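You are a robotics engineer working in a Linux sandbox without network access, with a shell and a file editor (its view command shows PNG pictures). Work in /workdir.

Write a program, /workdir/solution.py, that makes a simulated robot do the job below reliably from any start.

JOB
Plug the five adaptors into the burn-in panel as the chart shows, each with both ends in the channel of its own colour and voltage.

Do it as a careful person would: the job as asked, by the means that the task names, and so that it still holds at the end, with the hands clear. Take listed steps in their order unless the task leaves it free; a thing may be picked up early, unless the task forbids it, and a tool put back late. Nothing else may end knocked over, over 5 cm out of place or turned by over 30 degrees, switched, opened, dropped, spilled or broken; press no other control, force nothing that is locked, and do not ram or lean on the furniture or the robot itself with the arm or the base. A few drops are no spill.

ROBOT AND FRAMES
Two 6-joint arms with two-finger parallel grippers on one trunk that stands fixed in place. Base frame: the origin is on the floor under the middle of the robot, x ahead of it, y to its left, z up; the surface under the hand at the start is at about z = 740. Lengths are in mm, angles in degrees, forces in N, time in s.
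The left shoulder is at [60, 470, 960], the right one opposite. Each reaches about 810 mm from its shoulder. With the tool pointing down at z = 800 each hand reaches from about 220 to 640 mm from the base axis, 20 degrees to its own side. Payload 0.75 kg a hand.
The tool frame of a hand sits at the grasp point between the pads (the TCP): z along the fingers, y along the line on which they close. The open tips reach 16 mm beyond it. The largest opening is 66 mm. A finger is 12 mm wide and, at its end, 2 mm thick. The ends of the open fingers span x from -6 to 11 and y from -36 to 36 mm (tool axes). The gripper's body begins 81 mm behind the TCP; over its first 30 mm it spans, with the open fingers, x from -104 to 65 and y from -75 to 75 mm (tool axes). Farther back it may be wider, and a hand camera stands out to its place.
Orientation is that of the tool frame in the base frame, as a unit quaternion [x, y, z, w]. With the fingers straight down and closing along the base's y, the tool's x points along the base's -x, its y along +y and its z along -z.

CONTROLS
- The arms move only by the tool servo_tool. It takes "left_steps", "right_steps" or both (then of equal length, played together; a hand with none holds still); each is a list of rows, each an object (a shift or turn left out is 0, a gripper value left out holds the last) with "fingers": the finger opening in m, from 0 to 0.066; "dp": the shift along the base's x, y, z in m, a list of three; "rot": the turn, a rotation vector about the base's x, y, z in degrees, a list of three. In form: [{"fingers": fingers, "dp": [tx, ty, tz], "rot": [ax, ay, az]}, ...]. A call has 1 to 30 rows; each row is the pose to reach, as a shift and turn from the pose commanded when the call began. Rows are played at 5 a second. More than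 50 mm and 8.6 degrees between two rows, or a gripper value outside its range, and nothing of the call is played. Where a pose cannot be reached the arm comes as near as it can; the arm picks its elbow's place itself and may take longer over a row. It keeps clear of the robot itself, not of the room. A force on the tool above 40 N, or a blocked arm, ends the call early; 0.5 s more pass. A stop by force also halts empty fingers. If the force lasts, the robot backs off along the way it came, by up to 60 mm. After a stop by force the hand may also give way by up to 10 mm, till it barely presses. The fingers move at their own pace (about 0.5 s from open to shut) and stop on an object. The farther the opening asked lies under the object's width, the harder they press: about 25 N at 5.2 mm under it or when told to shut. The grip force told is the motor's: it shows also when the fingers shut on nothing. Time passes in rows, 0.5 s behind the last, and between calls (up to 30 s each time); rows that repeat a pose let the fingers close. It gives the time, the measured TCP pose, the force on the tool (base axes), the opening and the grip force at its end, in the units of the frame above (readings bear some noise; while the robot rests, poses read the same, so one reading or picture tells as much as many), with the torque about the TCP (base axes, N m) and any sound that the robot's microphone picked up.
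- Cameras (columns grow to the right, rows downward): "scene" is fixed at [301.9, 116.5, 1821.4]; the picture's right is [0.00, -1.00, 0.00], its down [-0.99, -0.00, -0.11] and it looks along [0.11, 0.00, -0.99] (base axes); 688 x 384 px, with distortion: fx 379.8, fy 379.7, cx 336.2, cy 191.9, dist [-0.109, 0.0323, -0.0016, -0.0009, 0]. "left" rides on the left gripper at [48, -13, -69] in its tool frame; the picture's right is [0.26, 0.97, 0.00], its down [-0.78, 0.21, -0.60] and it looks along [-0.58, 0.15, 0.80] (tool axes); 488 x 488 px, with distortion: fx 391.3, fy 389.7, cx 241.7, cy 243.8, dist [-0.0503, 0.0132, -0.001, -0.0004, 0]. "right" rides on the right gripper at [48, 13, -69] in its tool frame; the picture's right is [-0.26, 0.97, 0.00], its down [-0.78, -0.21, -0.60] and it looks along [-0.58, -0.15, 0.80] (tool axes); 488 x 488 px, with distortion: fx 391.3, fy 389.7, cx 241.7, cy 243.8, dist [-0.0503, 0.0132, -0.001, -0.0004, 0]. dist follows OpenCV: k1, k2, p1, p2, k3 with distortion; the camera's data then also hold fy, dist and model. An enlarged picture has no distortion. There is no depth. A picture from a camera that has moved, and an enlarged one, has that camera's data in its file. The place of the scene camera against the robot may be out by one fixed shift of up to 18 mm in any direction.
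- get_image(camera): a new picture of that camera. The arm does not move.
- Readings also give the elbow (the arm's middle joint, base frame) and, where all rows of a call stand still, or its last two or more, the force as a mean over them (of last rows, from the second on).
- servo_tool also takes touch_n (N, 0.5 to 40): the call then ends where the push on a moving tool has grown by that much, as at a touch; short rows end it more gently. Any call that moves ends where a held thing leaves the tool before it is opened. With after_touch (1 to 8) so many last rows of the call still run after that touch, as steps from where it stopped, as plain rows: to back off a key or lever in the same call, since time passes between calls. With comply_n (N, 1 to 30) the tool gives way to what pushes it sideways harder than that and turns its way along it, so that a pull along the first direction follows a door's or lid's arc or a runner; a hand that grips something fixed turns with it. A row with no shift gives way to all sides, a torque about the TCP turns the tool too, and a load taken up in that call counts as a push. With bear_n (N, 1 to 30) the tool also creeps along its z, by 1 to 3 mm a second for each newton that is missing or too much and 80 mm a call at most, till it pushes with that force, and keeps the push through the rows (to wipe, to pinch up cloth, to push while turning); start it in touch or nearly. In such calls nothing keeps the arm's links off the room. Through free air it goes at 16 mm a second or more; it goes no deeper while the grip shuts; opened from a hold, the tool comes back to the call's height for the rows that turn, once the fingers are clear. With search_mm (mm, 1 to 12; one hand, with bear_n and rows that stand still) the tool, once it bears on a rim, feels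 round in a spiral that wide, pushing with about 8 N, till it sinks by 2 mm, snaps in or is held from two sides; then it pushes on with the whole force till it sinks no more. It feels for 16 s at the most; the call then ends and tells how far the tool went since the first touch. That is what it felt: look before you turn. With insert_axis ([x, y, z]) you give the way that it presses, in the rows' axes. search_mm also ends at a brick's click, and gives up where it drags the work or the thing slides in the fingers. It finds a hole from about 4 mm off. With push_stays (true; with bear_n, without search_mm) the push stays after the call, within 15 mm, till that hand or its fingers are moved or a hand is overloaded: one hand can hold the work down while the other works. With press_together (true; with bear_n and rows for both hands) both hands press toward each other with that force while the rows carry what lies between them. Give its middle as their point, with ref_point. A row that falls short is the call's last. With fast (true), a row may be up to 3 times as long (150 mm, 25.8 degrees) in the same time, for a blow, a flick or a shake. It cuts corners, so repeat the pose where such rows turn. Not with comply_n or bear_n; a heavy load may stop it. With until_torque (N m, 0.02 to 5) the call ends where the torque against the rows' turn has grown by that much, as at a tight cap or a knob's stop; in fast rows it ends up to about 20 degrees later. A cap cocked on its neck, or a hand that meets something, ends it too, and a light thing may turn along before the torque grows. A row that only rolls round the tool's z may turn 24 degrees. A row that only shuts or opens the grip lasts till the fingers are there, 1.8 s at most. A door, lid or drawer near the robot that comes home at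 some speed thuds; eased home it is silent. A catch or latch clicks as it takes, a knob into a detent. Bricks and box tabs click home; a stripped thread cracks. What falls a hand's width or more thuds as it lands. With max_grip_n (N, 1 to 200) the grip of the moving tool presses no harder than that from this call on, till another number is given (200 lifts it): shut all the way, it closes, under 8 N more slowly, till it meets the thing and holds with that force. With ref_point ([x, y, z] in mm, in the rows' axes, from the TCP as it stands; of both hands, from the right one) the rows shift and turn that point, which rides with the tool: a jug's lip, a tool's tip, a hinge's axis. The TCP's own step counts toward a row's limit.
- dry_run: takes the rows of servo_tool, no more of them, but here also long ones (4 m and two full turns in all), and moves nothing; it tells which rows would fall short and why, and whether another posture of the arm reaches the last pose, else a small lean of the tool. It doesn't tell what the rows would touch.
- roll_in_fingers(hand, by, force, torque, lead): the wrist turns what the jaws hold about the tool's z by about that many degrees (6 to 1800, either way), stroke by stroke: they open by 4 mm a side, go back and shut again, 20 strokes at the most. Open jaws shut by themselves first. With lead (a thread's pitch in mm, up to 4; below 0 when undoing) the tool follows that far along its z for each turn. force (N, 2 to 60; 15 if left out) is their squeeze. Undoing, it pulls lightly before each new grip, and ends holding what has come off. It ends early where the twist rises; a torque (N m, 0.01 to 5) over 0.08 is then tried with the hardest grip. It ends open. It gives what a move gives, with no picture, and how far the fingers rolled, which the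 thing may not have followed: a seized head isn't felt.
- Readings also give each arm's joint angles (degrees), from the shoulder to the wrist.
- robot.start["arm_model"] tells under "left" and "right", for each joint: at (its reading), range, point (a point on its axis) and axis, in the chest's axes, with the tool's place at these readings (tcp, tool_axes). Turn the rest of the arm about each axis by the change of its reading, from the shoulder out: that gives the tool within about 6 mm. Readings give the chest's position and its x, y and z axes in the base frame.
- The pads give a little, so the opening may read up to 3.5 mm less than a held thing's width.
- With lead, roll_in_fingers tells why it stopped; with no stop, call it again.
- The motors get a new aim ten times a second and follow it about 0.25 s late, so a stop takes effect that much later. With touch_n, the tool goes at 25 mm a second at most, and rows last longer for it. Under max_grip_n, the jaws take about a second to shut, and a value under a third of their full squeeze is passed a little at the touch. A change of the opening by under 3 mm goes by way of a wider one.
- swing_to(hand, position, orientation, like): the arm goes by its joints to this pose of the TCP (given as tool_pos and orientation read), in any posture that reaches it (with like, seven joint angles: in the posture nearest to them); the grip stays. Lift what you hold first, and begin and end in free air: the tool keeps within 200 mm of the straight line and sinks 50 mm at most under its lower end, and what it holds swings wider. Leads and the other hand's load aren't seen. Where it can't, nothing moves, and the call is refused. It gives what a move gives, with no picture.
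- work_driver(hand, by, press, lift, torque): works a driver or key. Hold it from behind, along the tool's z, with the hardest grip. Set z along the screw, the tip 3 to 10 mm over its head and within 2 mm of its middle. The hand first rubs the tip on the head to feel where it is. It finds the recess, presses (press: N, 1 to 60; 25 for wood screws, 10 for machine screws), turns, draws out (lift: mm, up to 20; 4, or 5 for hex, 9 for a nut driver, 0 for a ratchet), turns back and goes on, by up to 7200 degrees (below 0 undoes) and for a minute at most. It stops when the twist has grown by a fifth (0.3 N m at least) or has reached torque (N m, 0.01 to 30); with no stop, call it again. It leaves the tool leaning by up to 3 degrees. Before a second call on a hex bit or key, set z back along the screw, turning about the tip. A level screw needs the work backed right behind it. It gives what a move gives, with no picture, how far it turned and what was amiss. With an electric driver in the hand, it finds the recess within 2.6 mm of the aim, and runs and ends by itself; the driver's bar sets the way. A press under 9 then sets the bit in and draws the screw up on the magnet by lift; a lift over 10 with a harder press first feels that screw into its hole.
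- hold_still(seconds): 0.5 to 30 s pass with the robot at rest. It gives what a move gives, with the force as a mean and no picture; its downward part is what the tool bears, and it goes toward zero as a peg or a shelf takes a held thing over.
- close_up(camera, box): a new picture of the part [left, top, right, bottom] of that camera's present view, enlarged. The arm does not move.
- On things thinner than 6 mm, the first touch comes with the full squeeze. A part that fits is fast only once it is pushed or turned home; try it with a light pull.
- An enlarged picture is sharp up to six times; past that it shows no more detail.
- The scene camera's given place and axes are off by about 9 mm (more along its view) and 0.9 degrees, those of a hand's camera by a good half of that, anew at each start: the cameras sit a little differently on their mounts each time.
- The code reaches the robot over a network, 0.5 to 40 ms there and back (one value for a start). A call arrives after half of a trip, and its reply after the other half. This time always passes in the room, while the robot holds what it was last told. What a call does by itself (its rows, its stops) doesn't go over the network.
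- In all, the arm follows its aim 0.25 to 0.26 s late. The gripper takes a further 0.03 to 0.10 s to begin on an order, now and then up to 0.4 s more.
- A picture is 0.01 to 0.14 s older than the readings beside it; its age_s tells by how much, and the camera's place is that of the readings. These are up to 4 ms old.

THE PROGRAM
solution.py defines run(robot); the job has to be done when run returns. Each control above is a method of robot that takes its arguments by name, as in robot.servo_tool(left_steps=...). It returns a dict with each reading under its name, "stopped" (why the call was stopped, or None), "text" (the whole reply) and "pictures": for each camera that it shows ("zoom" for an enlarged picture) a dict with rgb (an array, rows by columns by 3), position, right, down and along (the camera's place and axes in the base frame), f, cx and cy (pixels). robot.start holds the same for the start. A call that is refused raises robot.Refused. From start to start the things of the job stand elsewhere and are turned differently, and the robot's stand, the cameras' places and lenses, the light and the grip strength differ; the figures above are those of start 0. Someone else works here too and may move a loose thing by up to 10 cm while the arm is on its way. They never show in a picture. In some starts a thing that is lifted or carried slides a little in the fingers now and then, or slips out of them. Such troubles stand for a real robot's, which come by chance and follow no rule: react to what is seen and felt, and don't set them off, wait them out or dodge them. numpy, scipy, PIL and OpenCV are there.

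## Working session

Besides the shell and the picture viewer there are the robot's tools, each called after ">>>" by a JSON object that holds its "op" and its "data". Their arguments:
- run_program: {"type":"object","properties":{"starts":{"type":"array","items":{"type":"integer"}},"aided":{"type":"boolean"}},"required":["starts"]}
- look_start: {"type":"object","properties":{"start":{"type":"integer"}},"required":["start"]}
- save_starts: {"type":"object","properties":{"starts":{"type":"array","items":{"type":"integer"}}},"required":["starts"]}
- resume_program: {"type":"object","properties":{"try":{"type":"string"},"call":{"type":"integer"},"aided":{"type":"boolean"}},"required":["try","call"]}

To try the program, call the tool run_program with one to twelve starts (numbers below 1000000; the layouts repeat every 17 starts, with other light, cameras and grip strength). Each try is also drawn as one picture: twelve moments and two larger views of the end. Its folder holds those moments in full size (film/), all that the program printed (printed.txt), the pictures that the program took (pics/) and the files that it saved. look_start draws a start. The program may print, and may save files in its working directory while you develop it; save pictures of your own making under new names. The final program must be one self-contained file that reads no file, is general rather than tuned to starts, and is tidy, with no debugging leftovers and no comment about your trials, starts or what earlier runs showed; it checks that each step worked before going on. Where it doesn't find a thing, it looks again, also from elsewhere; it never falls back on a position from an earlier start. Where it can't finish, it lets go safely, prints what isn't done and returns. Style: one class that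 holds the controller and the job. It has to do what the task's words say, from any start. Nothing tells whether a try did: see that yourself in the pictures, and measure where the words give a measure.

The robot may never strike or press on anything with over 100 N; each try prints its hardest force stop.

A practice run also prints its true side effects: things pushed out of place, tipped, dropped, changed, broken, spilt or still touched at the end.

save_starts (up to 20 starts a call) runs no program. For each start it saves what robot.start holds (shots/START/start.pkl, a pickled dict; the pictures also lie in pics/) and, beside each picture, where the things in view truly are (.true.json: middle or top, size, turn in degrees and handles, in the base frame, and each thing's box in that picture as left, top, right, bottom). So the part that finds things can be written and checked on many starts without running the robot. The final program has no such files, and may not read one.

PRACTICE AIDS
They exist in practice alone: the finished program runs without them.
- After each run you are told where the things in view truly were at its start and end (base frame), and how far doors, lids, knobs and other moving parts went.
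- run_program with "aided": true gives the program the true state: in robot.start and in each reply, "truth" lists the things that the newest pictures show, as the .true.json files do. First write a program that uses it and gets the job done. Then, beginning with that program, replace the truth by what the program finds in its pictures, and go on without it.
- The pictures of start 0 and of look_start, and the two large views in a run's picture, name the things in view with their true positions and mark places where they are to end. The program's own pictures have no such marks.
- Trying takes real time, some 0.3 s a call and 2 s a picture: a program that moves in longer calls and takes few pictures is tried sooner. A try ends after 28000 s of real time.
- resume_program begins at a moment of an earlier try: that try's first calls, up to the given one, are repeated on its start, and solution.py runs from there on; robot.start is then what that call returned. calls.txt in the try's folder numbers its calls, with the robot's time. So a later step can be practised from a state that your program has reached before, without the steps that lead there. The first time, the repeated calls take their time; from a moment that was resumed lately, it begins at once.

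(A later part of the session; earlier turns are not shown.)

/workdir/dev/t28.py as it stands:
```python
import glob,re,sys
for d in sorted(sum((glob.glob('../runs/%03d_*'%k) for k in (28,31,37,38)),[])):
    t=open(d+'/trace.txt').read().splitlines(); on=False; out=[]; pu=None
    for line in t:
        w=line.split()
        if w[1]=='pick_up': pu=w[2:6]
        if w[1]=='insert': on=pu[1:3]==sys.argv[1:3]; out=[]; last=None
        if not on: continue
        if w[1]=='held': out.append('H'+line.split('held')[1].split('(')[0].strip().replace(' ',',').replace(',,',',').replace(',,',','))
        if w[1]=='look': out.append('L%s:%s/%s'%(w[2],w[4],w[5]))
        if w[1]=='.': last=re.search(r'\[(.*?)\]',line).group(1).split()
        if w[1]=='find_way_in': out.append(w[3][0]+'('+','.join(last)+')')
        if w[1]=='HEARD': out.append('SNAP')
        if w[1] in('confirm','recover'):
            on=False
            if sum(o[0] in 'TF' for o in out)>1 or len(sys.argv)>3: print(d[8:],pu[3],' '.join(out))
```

>>> {"op": "run_program", "data": {"starts": [2028,2029,2030,2031,2032,2033,2034,2035,2036,2037,2038,2039]}}

```text
start 2028: the program ran to its end; ended at 651 s after 608 calls; force stops 0; side effects: none; picture: runs/039_start2028/film.png
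truly, at the start (base frame, mm): adaptor lead middle [327.0, 214.0, 743.0]; mains adaptor middle [454.0, 261.0, 752.0], turned -82.0 degrees; barrel plug middle [465.0, 210.0, 746.0], turned -82.0 degrees; adaptor lead middle [348.0, 389.0, 743.0]; mains adaptor middle [469.0, 447.0, 752.0], turned -76.0 degrees; barrel plug middle [485.0, 397.0, 746.0], turned -76.0 degrees; adaptor lead middle [342.0, 30.0, 743.0]; mains adaptor middle [473.0, 62.0, 752.0], turned -88.0 degrees; barrel plug middle [479.0, 11.0, 746.0], turned -88.0 degrees; adaptor lead middle [353.0, -69.0, 743.0]; mains adaptor middle [486.0, -52.0, 752.0], turned -94.0 degrees; barrel plug middle [486.0, -104.0, 746.0], turned -94.0 degrees; adaptor lead middle [300.0, 133.0, 743.0]; mains adaptor middle [431.0, 164.0, 752.0], turned -88.0 degrees; barrel plug middle [436.0, 112.0, 746.0], turned -88.0 degrees
truly, at the end (base frame, mm): adaptor lead middle [399.0, 384.0, 767.0]; mains adaptor middle [527.0, 408.0, 795.0], turned -90.0 degrees; barrel plug middle [531.0, 348.0, 795.0], turned -90.0 degrees; adaptor lead middle [400.0, 247.0, 766.0]; mains adaptor middle [527.0, 284.0, 795.0], turned -89.0 degrees; barrel plug middle [531.0, 224.0, 795.0], turned -90.0 degrees; adaptor lead middle [399.0, 134.0, 767.0]; mains adaptor middle [527.0, 160.0, 795.0], turned -90.0 degrees; barrel plug middle [531.0, 100.0, 795.0], turned -89.0 degrees; adaptor lead middle [405.0, -27.0, 772.0]; mains adaptor middle [527.0, 36.0, 795.0], turned -90.0 degrees; barrel plug middle [531.0, -24.0, 795.0], turned -91.0 degrees; adaptor lead middle [413.0, -72.0, 772.0]; mains adaptor middle [527.0, -88.0, 794.0], turned -90.0 degrees; barrel plug middle [530.0, -148.0, 795.0], turned -92.0 degrees;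 bus bar middle [358.0, -375.0, 755.0], turned -90.0 degrees
red mains: the plug slipped out of the fingers
yellow mains: the plug slipped out of the fingers
yellow mains: the plug slipped out of the fingers
All five adaptors are plugged in.

start 2029: the program ran to its end; ended at 532 s after 498 calls; force stops 0; side effects: none; picture: runs/039_start2029/film.png
truly, at the start (base frame, mm): adaptor lead middle [268.0, 280.0, 743.0]; mains adaptor middle [401.0, 260.0, 752.0], turned -110.0 degrees; barrel plug middle [387.0, 210.0, 746.0], turned -110.0 degrees; adaptor lead middle [321.0, 385.0, 743.0]; mains adaptor middle [455.0, 397.0, 752.0], turned -96.0 degrees; barrel plug middle [453.0, 345.0, 746.0], turned -96.0 degrees; adaptor lead middle [305.0, 17.0, 743.0]; mains adaptor middle [434.0, 53.0, 752.0], turned -86.0 degrees; barrel plug middle [442.0, 1.0, 746.0], turned -86.0 degrees; adaptor lead middle [282.0, -168.0, 743.0]; mains adaptor middle [392.0, -90.0, 752.0], turned -66.0 degrees; barrel plug middle [416.0, -136.0, 746.0], turned -66.0 degrees; adaptor lead middle [364.0, 105.0, 743.0]; mains adaptor middle [475.0, 182.0, 752.0], turned -67.0 degrees; barrel plug middle [499.0, 136.0, 746.0], turned -67.0 degrees
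truly, at the end (base frame, mm): adaptor lead middle [399.0, 384.0, 767.0]; mains adaptor middle [527.0, 408.0, 795.0], turned -90.0 degrees; barrel plug middle [531.0, 348.0, 795.0], turned -90.0 degrees; adaptor lead middle [399.0, 245.0, 766.0]; mains adaptor middle [527.0, 284.0, 795.0], turned -89.0 degrees; barrel plug middle [531.0, 224.0, 795.0], turned -90.0 degrees; adaptor lead middle [399.0, 137.0, 767.0]; mains adaptor middle [527.0, 160.0, 795.0], turned -90.0 degrees; barrel plug middle [531.0, 100.0, 795.0], turned -89.0 degrees; adaptor lead middle [399.0, 10.0, 767.0]; mains adaptor middle [527.0, 36.0, 795.0], turned -89.0 degrees; barrel plug middle [531.0, -24.0, 795.0], turned -91.0 degrees; adaptor lead middle [399.0, -125.0, 767.0]; mains adaptor middle [527.0, -88.0, 795.0], turned -90.0 degrees; barrel plug middle [531.0, -148.0, 795.0], turned -91.0 degrees; bus bar middle [358.0, -375.0, 755.0], turned -90.0 degrees
All five adaptors are plugged in.

start 2030: the program ran to its end; ended at 1177 s after 1039 calls; force stops 0; side effects: none; picture: runs/039_start2030/film.png
truly, at the start (base frame, mm): adaptor lead middle [302.0, 184.0, 743.0]; mains adaptor middle [411.0, 257.0, 752.0], turned -66.0 degrees; barrel plug middle [441.0, 214.0, 746.0], turned -71.0 degrees; adaptor lead middle [307.0, 356.0, 743.0]; mains adaptor middle [441.0, 370.0, 752.0], turned -96.0 degrees; barrel plug middle [439.0, 318.0, 746.0], turned -96.0 degrees; adaptor lead middle [312.0, 64.0, 743.0]; mains adaptor middle [441.0, 21.0, 752.0], turned -119.0 degrees; barrel plug middle [418.0, -25.0, 746.0], turned -120.0 degrees; adaptor lead middle [320.0, -77.0, 743.0]; mains adaptor middle [449.0, -115.0, 752.0], turned -118.0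 degrees; barrel plug middle [428.0, -163.0, 746.0], turned -118.0 degrees; adaptor lead middle [336.0, 97.0, 744.0]; mains adaptor middle [457.0, 157.0, 752.0], turned -76.0 degrees; barrel plug middle [474.0, 108.0, 746.0], turned -76.0 degrees
truly, at the end (base frame, mm): adaptor lead middle [399.0, 381.0, 767.0]; mains adaptor middle [527.0, 408.0, 795.0], turned -90.0 degrees; barrel plug middle [531.0, 348.0, 795.0], turned -90.0 degrees; adaptor lead middle [400.0, 265.0, 766.0]; mains adaptor middle [527.0, 284.0, 795.0], turned -90.0 degrees; barrel plug middle [531.0, 224.0, 795.0], turned -90.0 degrees; adaptor lead middle [426.0, 95.0, 774.0]; mains adaptor middle [527.0, 159.0, 795.0], turned -89.0 degrees; barrel plug middle [531.0, 100.0, 796.0], turned 50.0 degrees; adaptor lead middle [399.0, 12.0, 767.0]; mains adaptor middle [526.0, 36.0, 795.0], turned -90.0 degrees; barrel plug middle [531.0, -24.0, 795.0], turned -90.0 degrees; adaptor lead middle [461.0, -36.0, 766.0]; mains adaptor middle [526.0, -88.0, 794.0], turned -91.0 degrees; barrel plug middle [531.0, -148.0, 795.0], turned -90.0 degrees; bus bar middle [358.0, -375.0, 755.0], turned -90.0 degrees
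black mains: the plug is not where it was
black mains: the plug is not where it was
black mains: the plug is not where it was
black load: the plug has moved
black load: stopped in row 2 (left hand): the arm was blocked; the commanded pose is now the measured one
black load: the plug did not go in
All five adaptors are plugged in.

start 2031: the program ran to its end; ended at 664 s after 615 calls; force stops 0; side effects: none; picture: runs/039_start2031/film.png
truly, at the start (base frame, mm): adaptor lead middle [328.0, 219.0, 744.0]; mains adaptor middle [447.0, 282.0, 752.0], turned -73.0 degrees; barrel plug middle [465.0, 233.0, 746.0], turned -74.0 degrees; adaptor lead middle [323.0, 344.0, 743.0]; mains adaptor middle [443.0, 404.0, 752.0], turned -75.0 degrees; barrel plug middle [460.0, 355.0, 746.0], turned -75.0 degrees; adaptor lead middle [299.0, -47.0, 743.0]; mains adaptor middle [424.0, 1.0, 752.0], turned -81.0 degrees; barrel plug middle [437.0, -50.0, 746.0], turned -81.0 degrees; adaptor lead middle [327.0, -190.0, 743.0]; mains adaptor middle [440.0, -116.0, 752.0], turned -69.0 degrees; barrel plug middle [462.0, -163.0, 746.0], turned -69.0 degrees; adaptor lead middle [350.0, 186.0, 744.0]; mains adaptor middle [488.0, 176.0, 752.0], turned -107.0 degrees; barrel plug middle [470.0, 127.0, 746.0], turned -97.0 degrees; bus bar middle [358.0, -375.0, 755.0], turned -90.0 degrees
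truly, at the end (base frame, mm): adaptor lead middle [399.0, 380.0, 766.0]; mains adaptor middle [527.0, 408.0, 795.0], turned -90.0 degrees; barrel plug middle [531.0, 348.0, 795.0], turned -90.0 degrees; adaptor lead middle [399.0, 248.0, 767.0]; mains adaptor middle [527.0, 284.0, 795.0], turned -90.0 degrees; barrel plug middle [531.0, 224.0, 795.0], turned -89.0 degrees; adaptor lead middle [399.0, 136.0, 767.0]; mains adaptor middle [527.0, 160.0, 795.0], turned -90.0 degrees; barrel plug middle [531.0, 100.0, 795.0], turned -90.0 degrees; adaptor lead middle [399.0, 9.0, 767.0]; mains adaptor middle [527.0, 36.0, 795.0], turned -90.0 degrees; barrel plug middle [531.0, -24.0, 795.0], turned -91.0 degrees; adaptor lead middle [401.0, -132.0, 765.0]; mains adaptor middle [527.0, -88.0, 795.0], turned -90.0 degrees; barrel plug middle [531.0, -148.0, 795.0], turned -90.0 degrees; bus bar middle [358.0, -375.0, 755.0], turned -90.0 degrees
blue mains: the plug slipped out of the fingers
All five adaptors are plugged in.

start 2032: the program ran to its end; ended at 563 s after 514 calls; force stops 0; side effects: none; picture: runs/039_start2032/film.png
truly, at the start (base frame, mm): adaptor lead middle [320.0, 254.0, 744.0]; mains adaptor middle [451.0, 283.0, 752.0], turned -89.0 degrees; barrel plug middle [456.0, 231.0, 746.0], turned -90.0 degrees; adaptor lead middle [339.0, 391.0, 743.0]; mains adaptor middle [473.0, 390.0, 752.0], turned -102.0 degrees; barrel plug middle [466.0, 338.0, 746.0], turned -102.0 degrees; adaptor lead middle [331.0, 68.0, 743.0]; mains adaptor middle [463.0, 38.0, 752.0], turned -115.0 degrees; barrel plug middle [444.0, -11.0, 746.0], turned -115.0 degrees; adaptor lead middle [286.0, -176.0, 743.0]; mains adaptor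 middle [390.0, -91.0, 752.0], turned -62.0 degrees; barrel plug middle [418.0, -135.0, 746.0], turned -62.0 degrees; adaptor lead middle [367.0, 204.0, 744.0]; mains adaptor middle [494.0, 162.0, 752.0], turned -118.0 degrees; barrel plug middle [473.0, 114.0, 746.0], turned -120.0 degrees
truly, at the end (base frame, mm): adaptor lead middle [399.0, 380.0, 766.0]; mains adaptor middle [527.0, 408.0, 795.0], turned -90.0 degrees; barrel plug middle [531.0, 348.0, 795.0], turned -90.0 degrees; adaptor lead middle [399.0, 250.0, 767.0]; mains adaptor middle [527.0, 284.0, 795.0], turned -89.0 degrees; barrel plug middle [531.0, 224.0, 795.0], turned -90.0 degrees; adaptor lead middle [399.0, 136.0, 767.0]; mains adaptor middle [527.0, 160.0, 795.0], turned -90.0 degrees; barrel plug middle [531.0, 100.0, 795.0], turned -89.0 degrees; adaptor lead middle [399.0, 9.0, 768.0]; mains adaptor middle [527.0, 36.0, 795.0], turned -89.0 degrees; barrel plug middle [531.0, -24.0, 795.0], turned -90.0 degrees; adaptor lead middle [401.0, -116.0, 765.0]; mains adaptor middle [527.0, -88.0, 795.0], turned -90.0 degrees; barrel plug middle [531.0, -148.0, 795.0], turned -91.0 degrees; bus bar middle [358.0, -375.0, 755.0], turned -90.0 degrees
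All five adaptors are plugged in.

start 2033: the program ran to its end; ended at 542 s after 494 calls; force stops 0; side effects: none; picture: runs/039_start2033/film.png
truly, at the start (base frame, mm): adaptor lead middle [347.0, 198.0, 743.0]; mains adaptor middle [453.0, 268.0, 752.0], turned -55.0 degrees; barrel plug middle [485.0, 228.0, 746.0], turned -55.0 degrees; adaptor lead middle [325.0, 383.0, 743.0]; mains adaptor middle [444.0, 446.0, 752.0], turned -74.0 degrees; barrel plug middle [462.0, 397.0, 746.0], turned -74.0 degrees; adaptor lead middle [307.0, -37.0, 743.0]; mains adaptor middle [424.0, 30.0, 752.0], turned -72.0 degrees; barrel plug middle [444.0, -19.0, 746.0], turned -72.0 degrees; adaptor lead middle [346.0, -211.0, 743.0]; mains adaptor middle [455.0, -150.0, 752.0], turned -58.0 degrees; barrel plug middle [486.0, -192.0, 746.0], turned -58.0 degrees; adaptor lead middle [302.0, 115.0, 743.0]; mains adaptor middle [429.0, 161.0, 752.0], turned -81.0 degrees; barrel plug middle [440.0, 110.0, 746.0], turned -81.0 degrees
truly, at the end (base frame, mm): adaptor lead middle [403.0, 400.0, 766.0]; mains adaptor middle [527.0, 408.0, 795.0], turned -90.0 degrees; barrel plug middle [531.0, 348.0, 795.0], turned -90.0 degrees; adaptor lead middle [399.0, 254.0, 767.0]; mains adaptor middle [527.0, 284.0, 795.0], turned -90.0 degrees; barrel plug middle [531.0, 224.0, 795.0], turned -90.0 degrees; adaptor lead middle [399.0, 138.0, 767.0]; mains adaptor middle [527.0, 160.0, 795.0], turned -90.0 degrees; barrel plug middle [531.0, 100.0, 795.0], turned -89.0 degrees; adaptor lead middle [404.0, 31.0, 766.0]; mains adaptor middle [527.0, 35.0, 795.0], turned -89.0 degrees; barrel plug middle [531.0, -24.0, 795.0], turned -90.0 degrees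; adaptor lead middle [399.0, -111.0, 766.0]; mains adaptor middle [527.0, -88.0, 795.0], turned -91.0 degrees; barrel plug middle [531.0, -148.0, 795.0], turned -90.0 degrees; bus bar middle [358.0, -375.0, 755.0], turned -90.0 degrees
All five adaptors are plugged in.

start 2034: the program ran to its end; ended at 602 s after 566 calls; force stops 0; side effects: none; picture: runs/039_start2034/film.png
truly, at the start (base frame, mm): adaptor lead middle [292.0, 213.0, 744.0]; mains adaptor middle [421.0, 248.0, 752.0], turned -84.0 degrees; barrel plug middle [430.0, 197.0, 746.0], turned -88.0 degrees; adaptor lead middle [276.0, 379.0, 743.0]; mains adaptor middle [406.0, 414.0, 752.0], turned -86.0 degrees; barrel plug middle [413.0, 363.0, 746.0], turned -86.0 degrees; adaptor lead middle [316.0, 52.0, 743.0]; mains adaptor middle [440.0, -2.0, 752.0], turned -125.0 degrees; barrel plug middle [414.0, -46.0, 746.0], turned -125.0 degrees; adaptor lead middle [344.0, -99.0, 743.0]; mains adaptor middle [478.0, -111.0, 752.0], turned -106.0 degrees; barrel plug middle [467.0, -162.0, 746.0], turned -107.0 degrees; adaptor lead middle [330.0, 176.0, 743.0]; mains adaptor middle [460.0, 138.0, 752.0], turned -118.0 degrees; barrel plug middle [439.0, 91.0, 746.0], turned -118.0 degrees; bus bar middle [358.0, -375.0, 755.0], turned -90.0 degrees
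truly, at the end (base frame, mm): adaptor lead middle [399.0, 381.0, 767.0]; mains adaptor middle [527.0, 408.0, 795.0], turned -90.0 degrees; barrel plug middle [531.0, 348.0, 795.0], turned -90.0 degrees; adaptor lead middle [399.0, 248.0, 767.0]; mains adaptor middle [527.0, 284.0, 795.0], turned -89.0 degrees; barrel plug middle [531.0, 224.0, 795.0], turned -89.0 degrees; adaptor lead middle [399.0, 135.0, 768.0]; mains adaptor middle [527.0, 160.0, 795.0], turned -90.0 degrees; barrel plug middle [531.0, 99.0, 795.0], turned -88.0 degrees; adaptor lead middle [399.0, 8.0, 767.0]; mains adaptor middle [527.0, 35.0, 795.0], turned -89.0 degrees; barrel plug middle [531.0, -24.0, 795.0], turned -90.0 degrees; adaptor lead middle [400.0, -128.0, 765.0]; mains adaptor middle [527.0, -88.0, 795.0], turned -90.0 degrees; barrel plug middle [531.0, -148.0, 795.0], turned -90.0 degrees; bus bar middle [358.0, -375.0, 755.0], turned -90.0 degrees
All five adaptors are plugged in.

start 2035: the program ran to its end; ended at 689 s after 672 calls; force stops 0; side effects: none; picture: runs/039_start2035/film.png
truly, at the start (base frame, mm): adaptor lead middle [311.0, 210.0, 743.0]; mains adaptor middle [441.0, 245.0, 752.0], turned -87.0 degrees; barrel plug middle [448.0, 194.0, 746.0], turned -87.0 degrees; adaptor lead middle [320.0, 359.0, 743.0]; mains adaptor middle [450.0, 393.0, 752.0], turned -87.0 degrees; barrel plug middle [457.0, 342.0, 746.0], turned -87.0 degrees; adaptor lead middle [287.0, -36.0, 743.0]; mains adaptor middle [409.0, 23.0, 752.0], turned -76.0 degrees; barrel plug middle [425.0, -26.0, 746.0], turned -76.0 degrees; adaptor lead middle [346.0, -142.0, 743.0]; mains adaptor middle [474.0, -100.0, 752.0], turned -83.0 degrees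; barrel plug middle [483.0, -151.0, 746.0], turned -83.0 degrees; adaptor lead middle [315.0, 91.0, 743.0]; mains adaptor middle [442.0, 137.0, 752.0], turned -82.0 degrees; barrel plug middle [453.0, 86.0, 746.0], turned -82.0 degrees
truly, at the end (base frame, mm): adaptor lead middle [399.0, 382.0, 767.0]; mains adaptor middle [527.0, 408.0, 795.0], turned -90.0 degrees; barrel plug middle [531.0, 348.0, 795.0], turned -90.0 degrees; adaptor lead middle [399.0, 250.0, 767.0]; mains adaptor middle [527.0, 284.0, 795.0], turned -90.0 degrees; barrel plug middle [531.0, 224.0, 795.0], turned -89.0 degrees; adaptor lead middle [399.0, 133.0, 767.0]; mains adaptor middle [527.0, 160.0, 795.0], turned -90.0 degrees; barrel plug middle [530.0, 99.0, 795.0], turned -87.0 degrees; adaptor lead middle [399.0, 10.0, 766.0]; mains adaptor middle [527.0, 36.0, 795.0], turned -91.0 degrees; barrel plug middle [531.0, -24.0, 795.0], turned -92.0 degrees; adaptor lead middle [399.0, -126.0, 767.0]; mains adaptor middle [527.0, -88.0, 795.0], turned -90.0 degrees; barrel plug middle [531.0, -148.0, 795.0], turned -90.0 degrees; bus bar middle [358.0, -375.0, 755.0], turned -90.0 degrees
blue load: the plug did not go in
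All five adaptors are plugged in.

start 2036: the program ran to its end; ended at 569 s after 523 calls; force stops 0; side effects: none; picture: runs/039_start2036/film.png
truly, at the start (base frame, mm): adaptor lead middle [289.0, 189.0, 744.0]; mains adaptor middle [399.0, 264.0, 752.0], turned -62.0 degrees; barrel plug middle [421.0, 226.0, 746.0], turned -64.0 degrees; adaptor lead middle [319.0, 325.0, 743.0]; mains adaptor middle [418.0, 416.0, 752.0], turned -59.0 degrees; barrel plug middle [448.0, 373.0, 746.0], turned -59.0 degrees; adaptor lead middle [301.0, -11.0, 745.0]; mains adaptor middle [444.0, 30.0, 752.0], turned -94.0 degrees; barrel plug middle [413.0, 6.0, 746.0], turned -65.0 degrees; adaptor lead middle [365.0, -213.0, 743.0]; mains adaptor middle [461.0, -118.0, 752.0], turned -57.0 degrees; barrel plug middle [492.0, -160.0, 746.0], turned -57.0 degrees; adaptor lead middle [338.0, 169.0, 744.0]; mains adaptor middle [473.0, 170.0, 752.0], turned -101.0 degrees; barrel plug middle [467.0, 118.0, 746.0], turned -101.0 degrees; bus bar middle [358.0, -375.0, 755.0], turned -90.0 degrees
truly, at the end (base frame, mm): adaptor lead middle [399.0, 382.0, 767.0]; mains adaptor middle [527.0, 408.0, 795.0], turned -90.0 degrees; barrel plug middle [531.0, 348.0, 795.0], turned -90.0 degrees; adaptor lead middle [399.0, 248.0, 767.0]; mains adaptor middle [527.0, 284.0, 795.0], turned -90.0 degrees; barrel plug middle [531.0, 224.0, 795.0], turned -89.0 degrees; adaptor lead middle [400.0, 134.0, 766.0]; mains adaptor middle [527.0, 160.0, 795.0], turned -90.0 degrees; barrel plug middle [531.0, 100.0, 795.0], turned -90.0 degrees; adaptor lead middle [399.0, 9.0, 767.0]; mains adaptor middle [527.0, 36.0, 795.0], turned -89.0 degrees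; barrel plug middle [531.0, -24.0, 795.0], turned -92.0 degrees; adaptor lead middle [399.0, -121.0, 766.0]; mains adaptor middle [527.0, -88.0, 795.0], turned -90.0 degrees; barrel plug middle [531.0, -148.0, 795.0], turned -90.0 degrees; bus bar middle [358.0, -375.0, 755.0], turned -90.0 degrees
All five adaptors are plugged in.

start 2037: the program ran to its end; ended at 591 s after 573 calls; force stops 0; side effects: none; picture: runs/039_start2037/film.png
truly, at the start (base frame, mm): adaptor lead middle [317.0, 301.0, 743.0]; mains adaptor middle [447.0, 267.0, 752.0], turned -116.0 degrees; barrel plug middle [427.0, 219.0, 746.0], turned -116.0 degrees; adaptor lead middle [325.0, 442.0, 743.0]; mains adaptor middle [459.0, 425.0, 752.0], turned -109.0 degrees; barrel plug middle [446.0, 375.0, 746.0], turned -109.0 degrees; adaptor lead middle [275.0, 25.0, 743.0]; mains adaptor middle [408.0, 46.0, 752.0], turned -93.0 degrees; barrel plug middle [410.0, -6.0, 746.0], turned -93.0 degrees; adaptor lead middle [343.0, -111.0, 743.0]; mains adaptor middle [474.0, -78.0, 752.0], turned -87.0 degrees; barrel plug middle [480.0, -130.0, 746.0], turned -87.0 degrees; adaptor lead middle [300.0, 141.0, 743.0]; mains adaptor middle [435.0, 146.0, 752.0], turned -99.0 degrees; barrel plug middle [430.0, 95.0, 746.0], turned -99.0 degrees
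truly, at the end (base frame, mm): adaptor lead middle [399.0, 383.0, 767.0]; mains adaptor middle [527.0, 408.0, 795.0], turned -90.0 degrees; barrel plug middle [531.0, 348.0, 795.0], turned -90.0 degrees; adaptor lead middle [399.0, 250.0, 766.0]; mains adaptor middle [527.0, 284.0, 795.0], turned -90.0 degrees; barrel plug middle [530.0, 224.0, 795.0], turned -90.0 degrees; adaptor lead middle [399.0, 135.0, 767.0]; mains adaptor middle [527.0, 160.0, 795.0], turned -89.0 degrees; barrel plug middle [531.0, 100.0, 795.0], turned -90.0 degrees; adaptor lead middle [399.0, 10.0, 767.0]; mains adaptor middle [527.0, 35.0, 795.0], turned -89.0 degrees; barrel plug middle [531.0, -24.0, 795.0], turned -92.0 degrees; adaptor lead middle [400.0, -123.0, 766.0]; mains adaptor middle [527.0, -88.0, 795.0], turned -90.0 degrees; barrel plug middle [531.0, -148.0, 794.0], turned -90.0 degrees; bus bar middle [358.0, -375.0, 755.0], turned -90.0 degrees
All five adaptors are plugged in.

start 2038: the program ran to its end; ended at 670 s after 576 calls; force stops 0; side effects: none; picture: runs/039_start2038/film.png
truly, at the start (base frame, mm): adaptor lead middle [358.0, 270.0, 743.0]; mains adaptor middle [489.0, 303.0, 752.0], turned -87.0 degrees; barrel plug middle [495.0, 251.0, 746.0], turned -88.0 degrees; adaptor lead middle [366.0, 445.0, 743.0]; mains adaptor middle [494.0, 406.0, 752.0], turned -118.0 degrees; barrel plug middle [473.0, 359.0, 746.0], turned -118.0 degrees; adaptor lead middle [345.0, -56.0, 744.0]; mains adaptor middle [434.0, 45.0, 752.0], turned -53.0 degrees; barrel plug middle [468.0, 6.0, 746.0], turned -53.0 degrees; adaptor lead middle [308.0, -110.0, 743.0]; mains adaptor middle [442.0, -110.0, 752.0], turned -100.0 degrees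; barrel plug middle [436.0, -162.0, 746.0], turned -100.0 degrees; adaptor lead middle [341.0, 152.0, 743.0]; mains adaptor middle [469.0, 195.0, 752.0], turned -83.0 degrees; barrel plug middle [479.0, 144.0, 746.0], turned -83.0 degrees
truly, at the end (base frame, mm): adaptor lead middle [399.0, 383.0, 767.0]; mains adaptor middle [527.0, 408.0, 795.0], turned -90.0 degrees; barrel plug middle [531.0, 348.0, 795.0], turned -89.0 degrees; adaptor lead middle [399.0, 256.0, 766.0]; mains adaptor middle [527.0, 284.0, 795.0], turned -89.0 degrees; barrel plug middle [531.0, 224.0, 795.0], turned -90.0 degrees; adaptor lead middle [399.0, 127.0, 767.0]; mains adaptor middle [527.0, 160.0, 796.0], turned -90.0 degrees; barrel plug middle [530.0, 99.0, 795.0], turned -87.0 degrees; adaptor lead middle [410.0, 10.0, 764.0]; mains adaptor middle [527.0, 35.0, 795.0], turned -89.0 degrees; barrel plug middle [531.0, -24.0, 795.0], turned -90.0 degrees; adaptor lead middle [399.0, -119.0, 766.0]; mains adaptor middle [527.0, -88.0, 795.0], turned -90.0 degrees; barrel plug middle [531.0, -148.0, 795.0], turned -91.0 degrees; bus bar middle [358.0, -375.0, 755.0], turned -90.0 degrees
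black load: the hand did not get there
All five adaptors are plugged in.

start 2039: the program ran to its end; ended at 550 s after 499 calls; force stops 0; side effects: none; picture: runs/039_start2039/film.png
truly, at the start (base frame, mm): adaptor lead middle [296.0, 289.0, 743.0]; mains adaptor middle [430.0, 309.0, 752.0], turned -93.0 degrees; barrel plug middle [430.0, 257.0, 746.0], turned -93.0 degrees; adaptor lead middle [289.0, 396.0, 743.0]; mains adaptor middle [422.0, 412.0, 752.0], turned -95.0 degrees; barrel plug middle [422.0, 360.0, 746.0], turned -95.0 degrees; adaptor lead middle [312.0, 22.0, 744.0]; mains adaptor middle [448.0, 15.0, 752.0], turned -102.0 degrees; barrel plug middle [437.0, -35.0, 746.0], turned -104.0 degrees; adaptor lead middle [343.0, -113.0, 743.0]; mains adaptor middle [473.0, -148.0, 752.0], turned -117.0 degrees; barrel plug middle [453.0, -196.0, 746.0], turned -117.0 degrees; adaptor lead middle [332.0, 77.0, 743.0]; mains adaptor middle [432.0, 167.0, 752.0], turned -60.0 degrees; barrel plug middle [462.0, 124.0, 746.0], turned -60.0 degrees; bus bar middle [358.0, -375.0, 755.0], turned -90.0 degrees
truly, at the end (base frame, mm): adaptor lead middle [399.0, 381.0, 767.0]; mains adaptor middle [527.0, 408.0, 795.0], turned -90.0 degrees; barrel plug middle [531.0, 348.0, 795.0], turned -90.0 degrees; adaptor lead middle [399.0, 245.0, 766.0]; mains adaptor middle [527.0, 284.0, 795.0], turned -89.0 degrees; barrel plug middle [531.0, 224.0, 795.0], turned -89.0 degrees; adaptor lead middle [399.0, 134.0, 767.0]; mains adaptor middle [527.0, 160.0, 795.0], turned -90.0 degrees; barrel plug middle [531.0, 100.0, 795.0], turned -90.0 degrees; adaptor lead middle [399.0, 11.0, 766.0]; mains adaptor middle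 [527.0, 36.0, 795.0], turned -90.0 degrees; barrel plug middle [531.0, -24.0, 795.0], turned -90.0 degrees; adaptor lead middle [431.0, -115.0, 763.0]; mains adaptor middle [527.0, -88.0, 795.0], turned -90.0 degrees; barrel plug middle [531.0, -148.0, 795.0], turned -91.0 degrees; bus bar middle [358.0, -375.0, 755.0], turned -90.0 degrees
All five adaptors are plugged in.
```

```bash
cd /workdir/dev; sed -i 's/(38,)/(39,)/' t25.py; python t25.py 2>/dev/null | tail -10; sed -i 's/(28,31,37,38)/(39,)/' t28.py; python t28.py black load; echo; python t28.py blue load; echo; python t28.py red load; echo;  python t28.py white mains; echo; grep -n -B22 -A6 TROUBLE ../runs/039_start2038/trace.txt | cut -c1-170
```

```text
white mains 12 112.0 0.17 1.25 [1, 1, 1, 1, 1, 1, 2, 3]
white load 12 107.0 0.0 1.0 [1, 1, 1, 1, 1, 1, 1, 1]
blue mains 12 98.0 0.42 1.58 [1, 1, 1, 2, 2, 2, 3, 3]
blue load 13 87.0 0.23 2.38 [1, 1, 1, 1, 1, 2, 5, 14]
black mains 12 85.0 0.33 1.92 [1, 1, 1, 1, 3, 3, 3, 6]
black load 13 70.0 0.69 4.31 [2, 5, 5, 5, 5, 7, 7, 14]
yellow mains 12 57.0 0.17 1.42 [1, 1, 1, 1, 1, 1, 2, 5]
yellow load 12 45.0 0.17 1.67 [1, 1, 1, 1, 1, 1, 5, 5]
red mains 12 72.0 0.0 1.0 [1, 1, 1, 1, 1, 1, 1, 1]
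red load 12 81.0 0.08 1.42 [1, 1, 1, 1, 1, 1, 1, 6]
039_start2028 27 L82:87/0.97 H[-15.,0.,-2.7] L83:49/0.88 H[-15.6,-0.1,-2.1] F(3.8,0.9,-1.2) SNAP T(7.8,0.8,-0.6)
039_start2030 15 L184:59/0.94 H[-13.9,0.,-1.4] L185:46/0.87 H[-13.9,0.,-1.4] T(4.7,-0.8,1.8) T(5.2,-0.3,2.1) T(4.9,-0.5,2.3) F(3.7,-1.3,-1.4) L186:81/0.99 H[-13.9,0.,-1.4] L187:45/0.83 H[-13.9,0.,-1.4] T(4.8,0.2,0.3) T(4.6,-0.2,1.2) T(6.1,-0.5,1.2) T(5.6,-0.8,2.) F(3.4,-3.5,-7.) L188:79/0.98 H[-13.9,0.,-1.4] L189:48/0.89 H[-13.9,0.,-1.4] T(5.4,-0.7,0.8) T(4.6,-0.6,1.3) F(3.5,-3.8,-3.6) F(4.,-0.6,1.) F(1.7,-0.9,0.3)
039_start2031 24 L106:85/0.96 H[-14.5,0.1,-2.9] L107:53/0.91 H[-14.5,0.1,-2.4] F(3.2,-0.8,-0.1) F(2.7,-0.8,0.1) F(1.2,-0.7,2.4) F(-3.2,-1.5,-1.9) L108:85/0.96 H[-14.2,0.2,-2.4] L109:60/0.87 H[-14.1,0.1,-2.,] F(1.6,-1.3,-0.3) F(-1.2,-1.,-0.1) T(5.,-1.6,-0.5) SNAP
039_start2034 24 L82:96/0.99 H[-12.,0.1,-3.1] L83:56/0.97 H[-12.6,-0.1,-2.,] F(3.,0.2,-0.4) F(2.4,0.2,-0.6) F(-0.9,-0.,1.6) F(0.7,-1.4,-1.) L84:95/0.99 H[-12.8,-0.1,-1.8] L85:50/0.94 H[-12.3,0.1,-2.3] T(4.6,-0.7,0.4) SNAP
039_start2035 30 L90:91/0.98 H[-14.4,0.2,-3.2] L91:70/0.96 H[-13.9,0.4,-3.,] F(2.2,-1.3,0.1) F(1.7,-1.2,-0.2) F(-1.4,-1.2,0.4) F(3.8,-1.5,-0.8) L92:87/0.96 H[-14.9,0.2,-3.3] L93:54/0.93 H[-15.4,0.3,-3.,] T(4.8,-1.6,0.7) SNAP
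039_start2036 24 L78:89/0.99 H[-12.8,0.2,-3.6] L79:49/1.0 H[-13.2,0.2,-2.6] F(3.4,-0.6,0.3) SNAP T(7.4,-0.4,0.3)
039_start2037 24 L77:95/0.98 H[-13.9,0.2,-1.8] L78:65/0.94 H[-14.5,0.1,-0.9] F(3.8,-0.4,-0.2) F(1.9,-0.5,0.3) F(1.2,-0.5,1.2) F(-0.2,-0.6,0.4) L79:109/0.99 H[-13.6,0.3,-1.8] L80:59/0.94 H[-13.9,0.3,-1.4] F(3.5,0.,-0.6) F(0.5,0.1,-0.7) T(6.2,0.1,-0.8) SNAP
039_start2038 30 L106:106/0.93 H[-15.1,0.1,-2.9] L107:85/0.97 H[-14.5,0.2,-2.9] F(2.,-0.8,-0.3) F(1.9,-1.,-0.5) F(-0.8,-0.7,0.1) F(4.,-0.9,-1.3) L108:109/0.96 H[-15.5,0.2,-4.2] L109:70/0.95 H[-16.1,0.2,-3.9] T(4.7,-0.7,-0.) SNAP
039_start2039 27 L75:88/0.99 H[-13.8,0.3,-4.5] L76:54/1.0 H[-14.1,0.3,-4.,] F(2.1,-0.6,-0.3) F(2.,-0.4,-0.3) F(1.5,-0.7,3.6) F(-1.8,-1.9,-1.) L77:78/0.99 H[-13.6,0.3,-3.2] L78:67/0.96 H[-13.5,0.2,-3.4] T(5.1,-0.6,-0.) SNAP

039_start2030 15 L146:82/0.96 H[-12.6,0.2,-3.7] L147:54/0.87 H[-12.6,0.3,-3.7] F(3.,-1.1,-1.1) F(2.,-1.3,-0.6) F(1.8,-1.3,1.1) F(-2.9,-1.6,-3.3) L148:117/0.99 H[-12.4,0.3,-3.6] L149:54/0.87 H[-12.2,0.5,-3.7] T(5.,-1.5,-0.) SNAP
039_start2032 18 L68:137/1.0 H[-14.7,0.2,-1.1] L69:81/0.96 H[-14.3,0.3,-1.4] F(4.3,-0.4,0.5) SNAP T(6.4,-0.5,0.2)
039_start2035 15 L50:83/0.97 H[-13.7,0.3,-4.7] L51:57/1.0 H[-13.7,0.4,-4.6] F(3.2,-1.1,0.4) F(4.3,-0.9,0.4) F(3.3,-1.1,1.7) F(-2.1,-0.9,-4.) L52:70/0.95 H[-14.,0.4,-5.7] L53:35/1.0 H[-14.2,0.4,-5.5] F(-1.2,-0.7,-0.6) F(-0.3,1.1,-0.8) F(0.3,-1.1,-0.4) F(0.6,0.1,3.) F(0.8,-1.,-4.3) L54:53/1.0 H[-14.2,0.3,-5.5] L55:32/1.0 H[-14.2,0.4,-5.5] F(-1.1,-0.4,-0.4) F(0.5,1.1,1.7) F(0.2,-1.6,-2.4) F(0.5,-3.4,1.3) F(0.6,-0.1,-1.4)

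039_start2034 24 L31:88/0.97 H[-12.1,0.2,-4.,] L32:49/1.0 H[-12.2,0.,-3.9] F(4.4,1.4,-0.3) F(1.4,1.3,-0.4) F(-1.,1.3,1.2) F(0.5,1.8,-1.8) L33:86/0.99 H[-12.1,-0.,-3.9] L34:49/1.0 H[-12.1,-0.,-4.,] F(4.1,1.1,-0.7) SNAP T(6.8,0.9,-0.4)

039_start2031 18 L86:49/1.0 H[-22.1,0.3,-5.3] L87:49/0.89 H[-22.1,0.2,-4.7] F(0.5,0.1,-1.2) T(7.2,-0.4,1.3) SNAP
039_start2033 18 L60:75/0.99 H[-21.7,0.4,-5.4] L61:55/0.9 H[-21.8,0.3,-5.,] F(0.1,0.2,-1.5) F(0.3,-1.,-1.4) T(6.,-0.5,1.6) SNAP

53-   61   lay_down right (-234 -60 6 y51)
54-   65     look 14 r 141 0.89  [-239.   -74.3   26.5] d [ 1.9 -1.6  0.1] [-0.  -0.4 -0.5]
55-   65    held [-14.7   0.3  -3.8] (-229 -63 30 y51)
56-   70    look 15 r 436 0.94  [-266.6  -97.6   64.2] d [ 2.5  0.2 -0.9] [-0.1 -0.   0.2]
57-   70    found fit x [ 1.4  2.1 -4.9  0.1  3.8  0. ] n 26 share 0.70 shown 1.00 (-235 -49 7 y95) score 2.28
58-   70   free_spot -> (-150 -231 12 y-10)
59-   70   pick_up left yellow mains 30
60-   74    MISS right [-200. -420.  190.] [ 5.   5.2 11.2] [ 0.2 -1.5 -0.5] [37.3, -2.3, 0.0, 111.9, -2.4, 66.7, 37.3]
61-   78    MISS left [-195.5 -111.2   61.3] [  2.6   6.  -10.2] [ 2.4  0.1 -0.3] [65.9, 69.9, 0.0, 25.7, -23.7, 106.2, 125.7]
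62-   78    look 16 l 285 0.93  [-191.6 -104.9   50. ] d [ 1.3  0.3 -1.1] [-0.3  0.3 -0. ]
63-   78    found fit x [-0.8 -3.5 -4.5 -0.   0.   0.3] n 85 share 0.93 shown 1.00 (-168 -50 12 y66) score 2.65
64-   79    look 17 l 184 0.9  [-181.3  -79.5   26.6] d [-0.5  0.1 -0.1] [-0.1 -0.  -0. ]
65-   82    grip 30.7 [-22.3   0.   -3.8]
66-   82   lay_down left (-150 -231 12 y-10)
67-   87    MISS left [-171.6 -227.3   30.2] [-1.   1.6 -6.4] [ 1.   2.  -0.4] [69.2, 64.7, 0.0, 40.0, -27.6, 63.2, 66.0]
68-   87     look 18 l 133 1.0  [-173.3 -225.2   24.8] d [-0.7  0.4  1. ] [-0.  -0.3  0.2]
69-   87    held [-22.    0.2  -4. ] (-152 -229 28 y-10)
70-   90    look 19 l 261 1.0  [-219.1 -220.    58.5] d [-0.1 -0.1 -0.4] [ 0.1 -0.  -0.1]
71-   90    found fit x [1.5 0.8 0.6 0.  0.  0.2] n 36 share 0.46 shown 1.00 (-144 -228 12 y1) score 2.13
72-   90   free_spot -> (-115 -165 6 y6)
73-   90   pick_up left black load 27
74-   93    MISS left [-160. -162.  112.] [6.1 2.4 0.2] [-0.1 -0.1  1.3] [59.7, 54.5, 0.0, 38.9, -8.8, 81.7, 59.1]
75:   96    TROUBLE the hand did not get there
76-   96   recover 
77-   97   survey -70
78-  100    MISS left [-160.  -75.  112.] [-0.2  2.6  5.2] [-0.3  2.6  0.9] [54.3, 35.2, 0.0, 73.4, -6.4, 66.9, 54.6]
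79-  101    look 20 l 346 1.0  [-196.4  -74.3  171.7] d [ 0.5 -0.6  0.6] [-0.  -0.4  0.1]
80-  101   survey 80
81-  104    look 21 l 338 1.0  [-192.9   80.9  176.4] d [0.4 0.3 0.9] [ 0.1 -0.2  0.1]
```

View /workdir/runs/039_start2030/film.png

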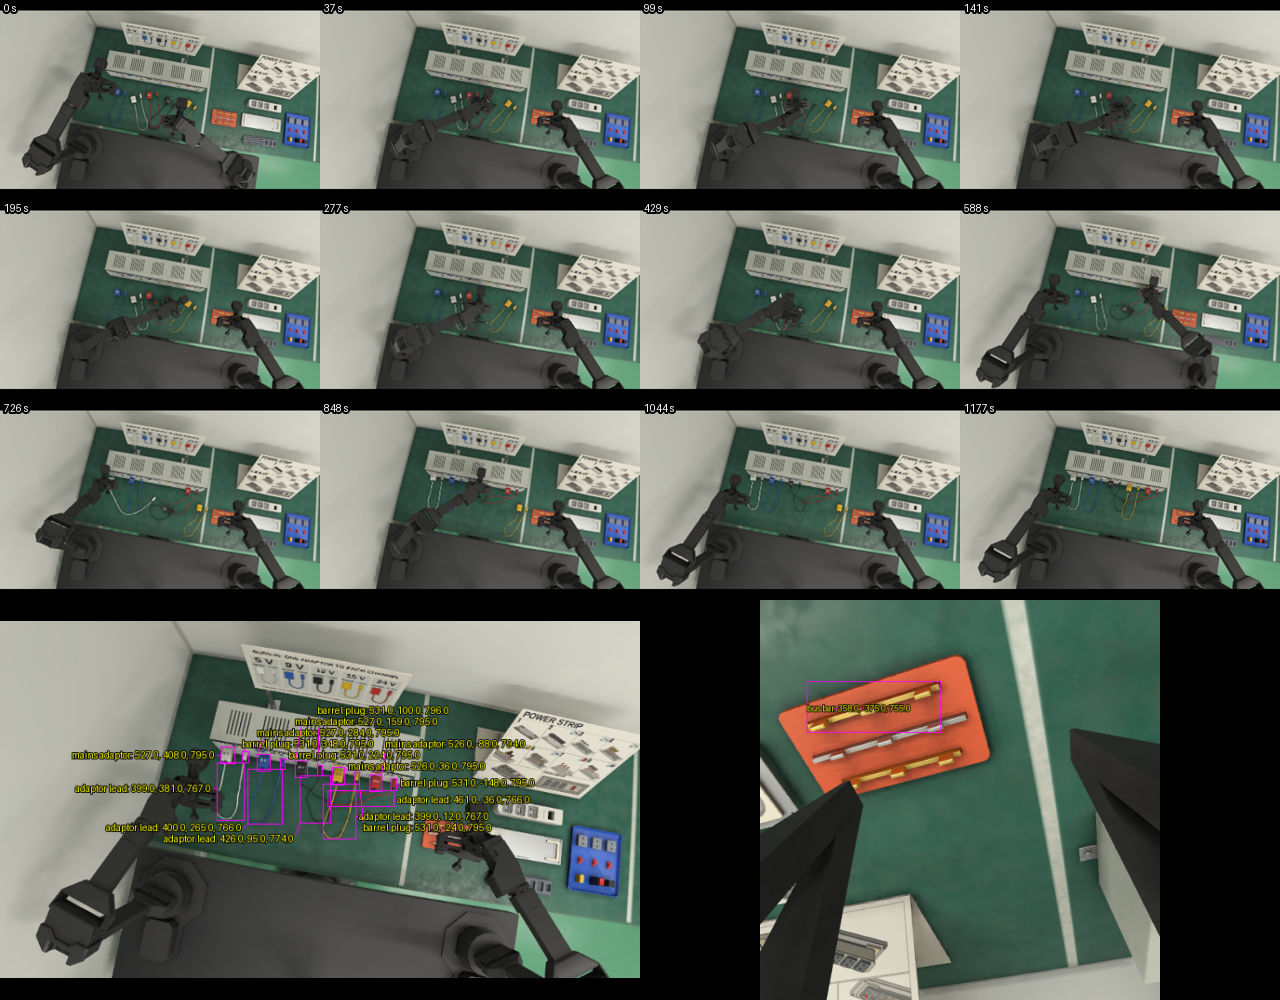

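```bash
cd /workdir/dev; ls; wc -l core.py job.py; diff core.py core_v10.py; diff job.py job_v10.py
```

```text
an1.py
an10.py
an11.py
an12.py
an13.py
an14.py
an15.py
an16.py
an17.py
an18.py
an19.py
an2.py
an3.py
an4.py
an5.py
an6.py
an7.py
an8.py
an9.py
ba.py
ba2.py
base.py
bias.py
col.py
core.py
core_old.py
core_v1.py
core_v10.py
core_v2.py
core_v3.py
core_v4.py
core_v5.py
core_v6.py
core_v7.py
core_v8.py
core_v9.py
ctl.py
debug.py
det.py
dims.py
e.py
e1.py
e2.py
e3.py
e4.py
e40.py
e41.py
e42.py
e43.py
e5.py
e6.py
e7.py
ed.py
exp1.py
exp1b.py
exp1c.py
exp2.py
fing.py
fing0.py
job.py
job_v1.py
job_v10.py
job_v2.py
job_v3.py
job_v4.py
job_v5.py
job_v6.py
job_v7.py
job_v8.py
job_v9.py
kin.py
lib.py
lint.py
ls.py
offl.py
p1.py
p10.py
p11.py
p2.py
p3.py
p4.py
p5.py
p6.py
p7.py
p8.py
p9.py
plot.py
q.py
reach.py
rect0.py
sheet.py
t1.py
t10.py
t11.py
t12.py
t13.py
t14.py
t15.py
t16.out
t16.pkl
t16.py
t17.py
t2.py
t20.py
t21.py
t22.py
t23.py
t24.py
t25.py
t26.py
t27.py
t28.py
t29.py
t3.py
t30.py
t31.py
t4.py
t5.py
t6.out
t6.py
t6b.out
t7.py
t9.py
tr.sh
vis.py
x_drop.py
x_elbow.py
x_loops.py
x_tug.py
x_wind.py
  738 core.py
  823 job.py
 1561 total
28d27
< RIMS = {"white": 0.0, "blue": 0.12, "black": 0.2, "yellow": 0.04, "red": 0.07}    # a dark plug's rim mirrors what lies behind
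43d41
< HOME_GAP = 0.2                                                     # the most by which a plug that is home may seem to stand out
155c153
< def plug_solid(shape, rim=0.0, radius=4.0):
---
> def plug_solid(shape, radius=4.0):
157,158c155
<     front, back = -rim, rim - shape.length
<     rings = ((front, rim + shape.chamfer), (front - shape.chamfer, rim), (back + shape.chamfer, rim), (back, rim + shape.chamfer))
---
>     rings = ((0, shape.chamfer), (-shape.chamfer, 0), (shape.chamfer - shape.length, 0), (-shape.length, shape.chamfer))
598c595
<     parts = [(plug_solid(SHAPES[kind], RIMS[colour]), likeness(view.tints, colour), np.inf)]
---
>     parts = [(SOLIDS[kind], likeness(view.tints, colour), np.inf)]
469c469
<                 if gap < HOME_GAP:
---
>                 if gap < 0:
478c478
<         if gap is not None and gap < HOME_GAP:
---
>         if gap is not None and gap < 0:
```

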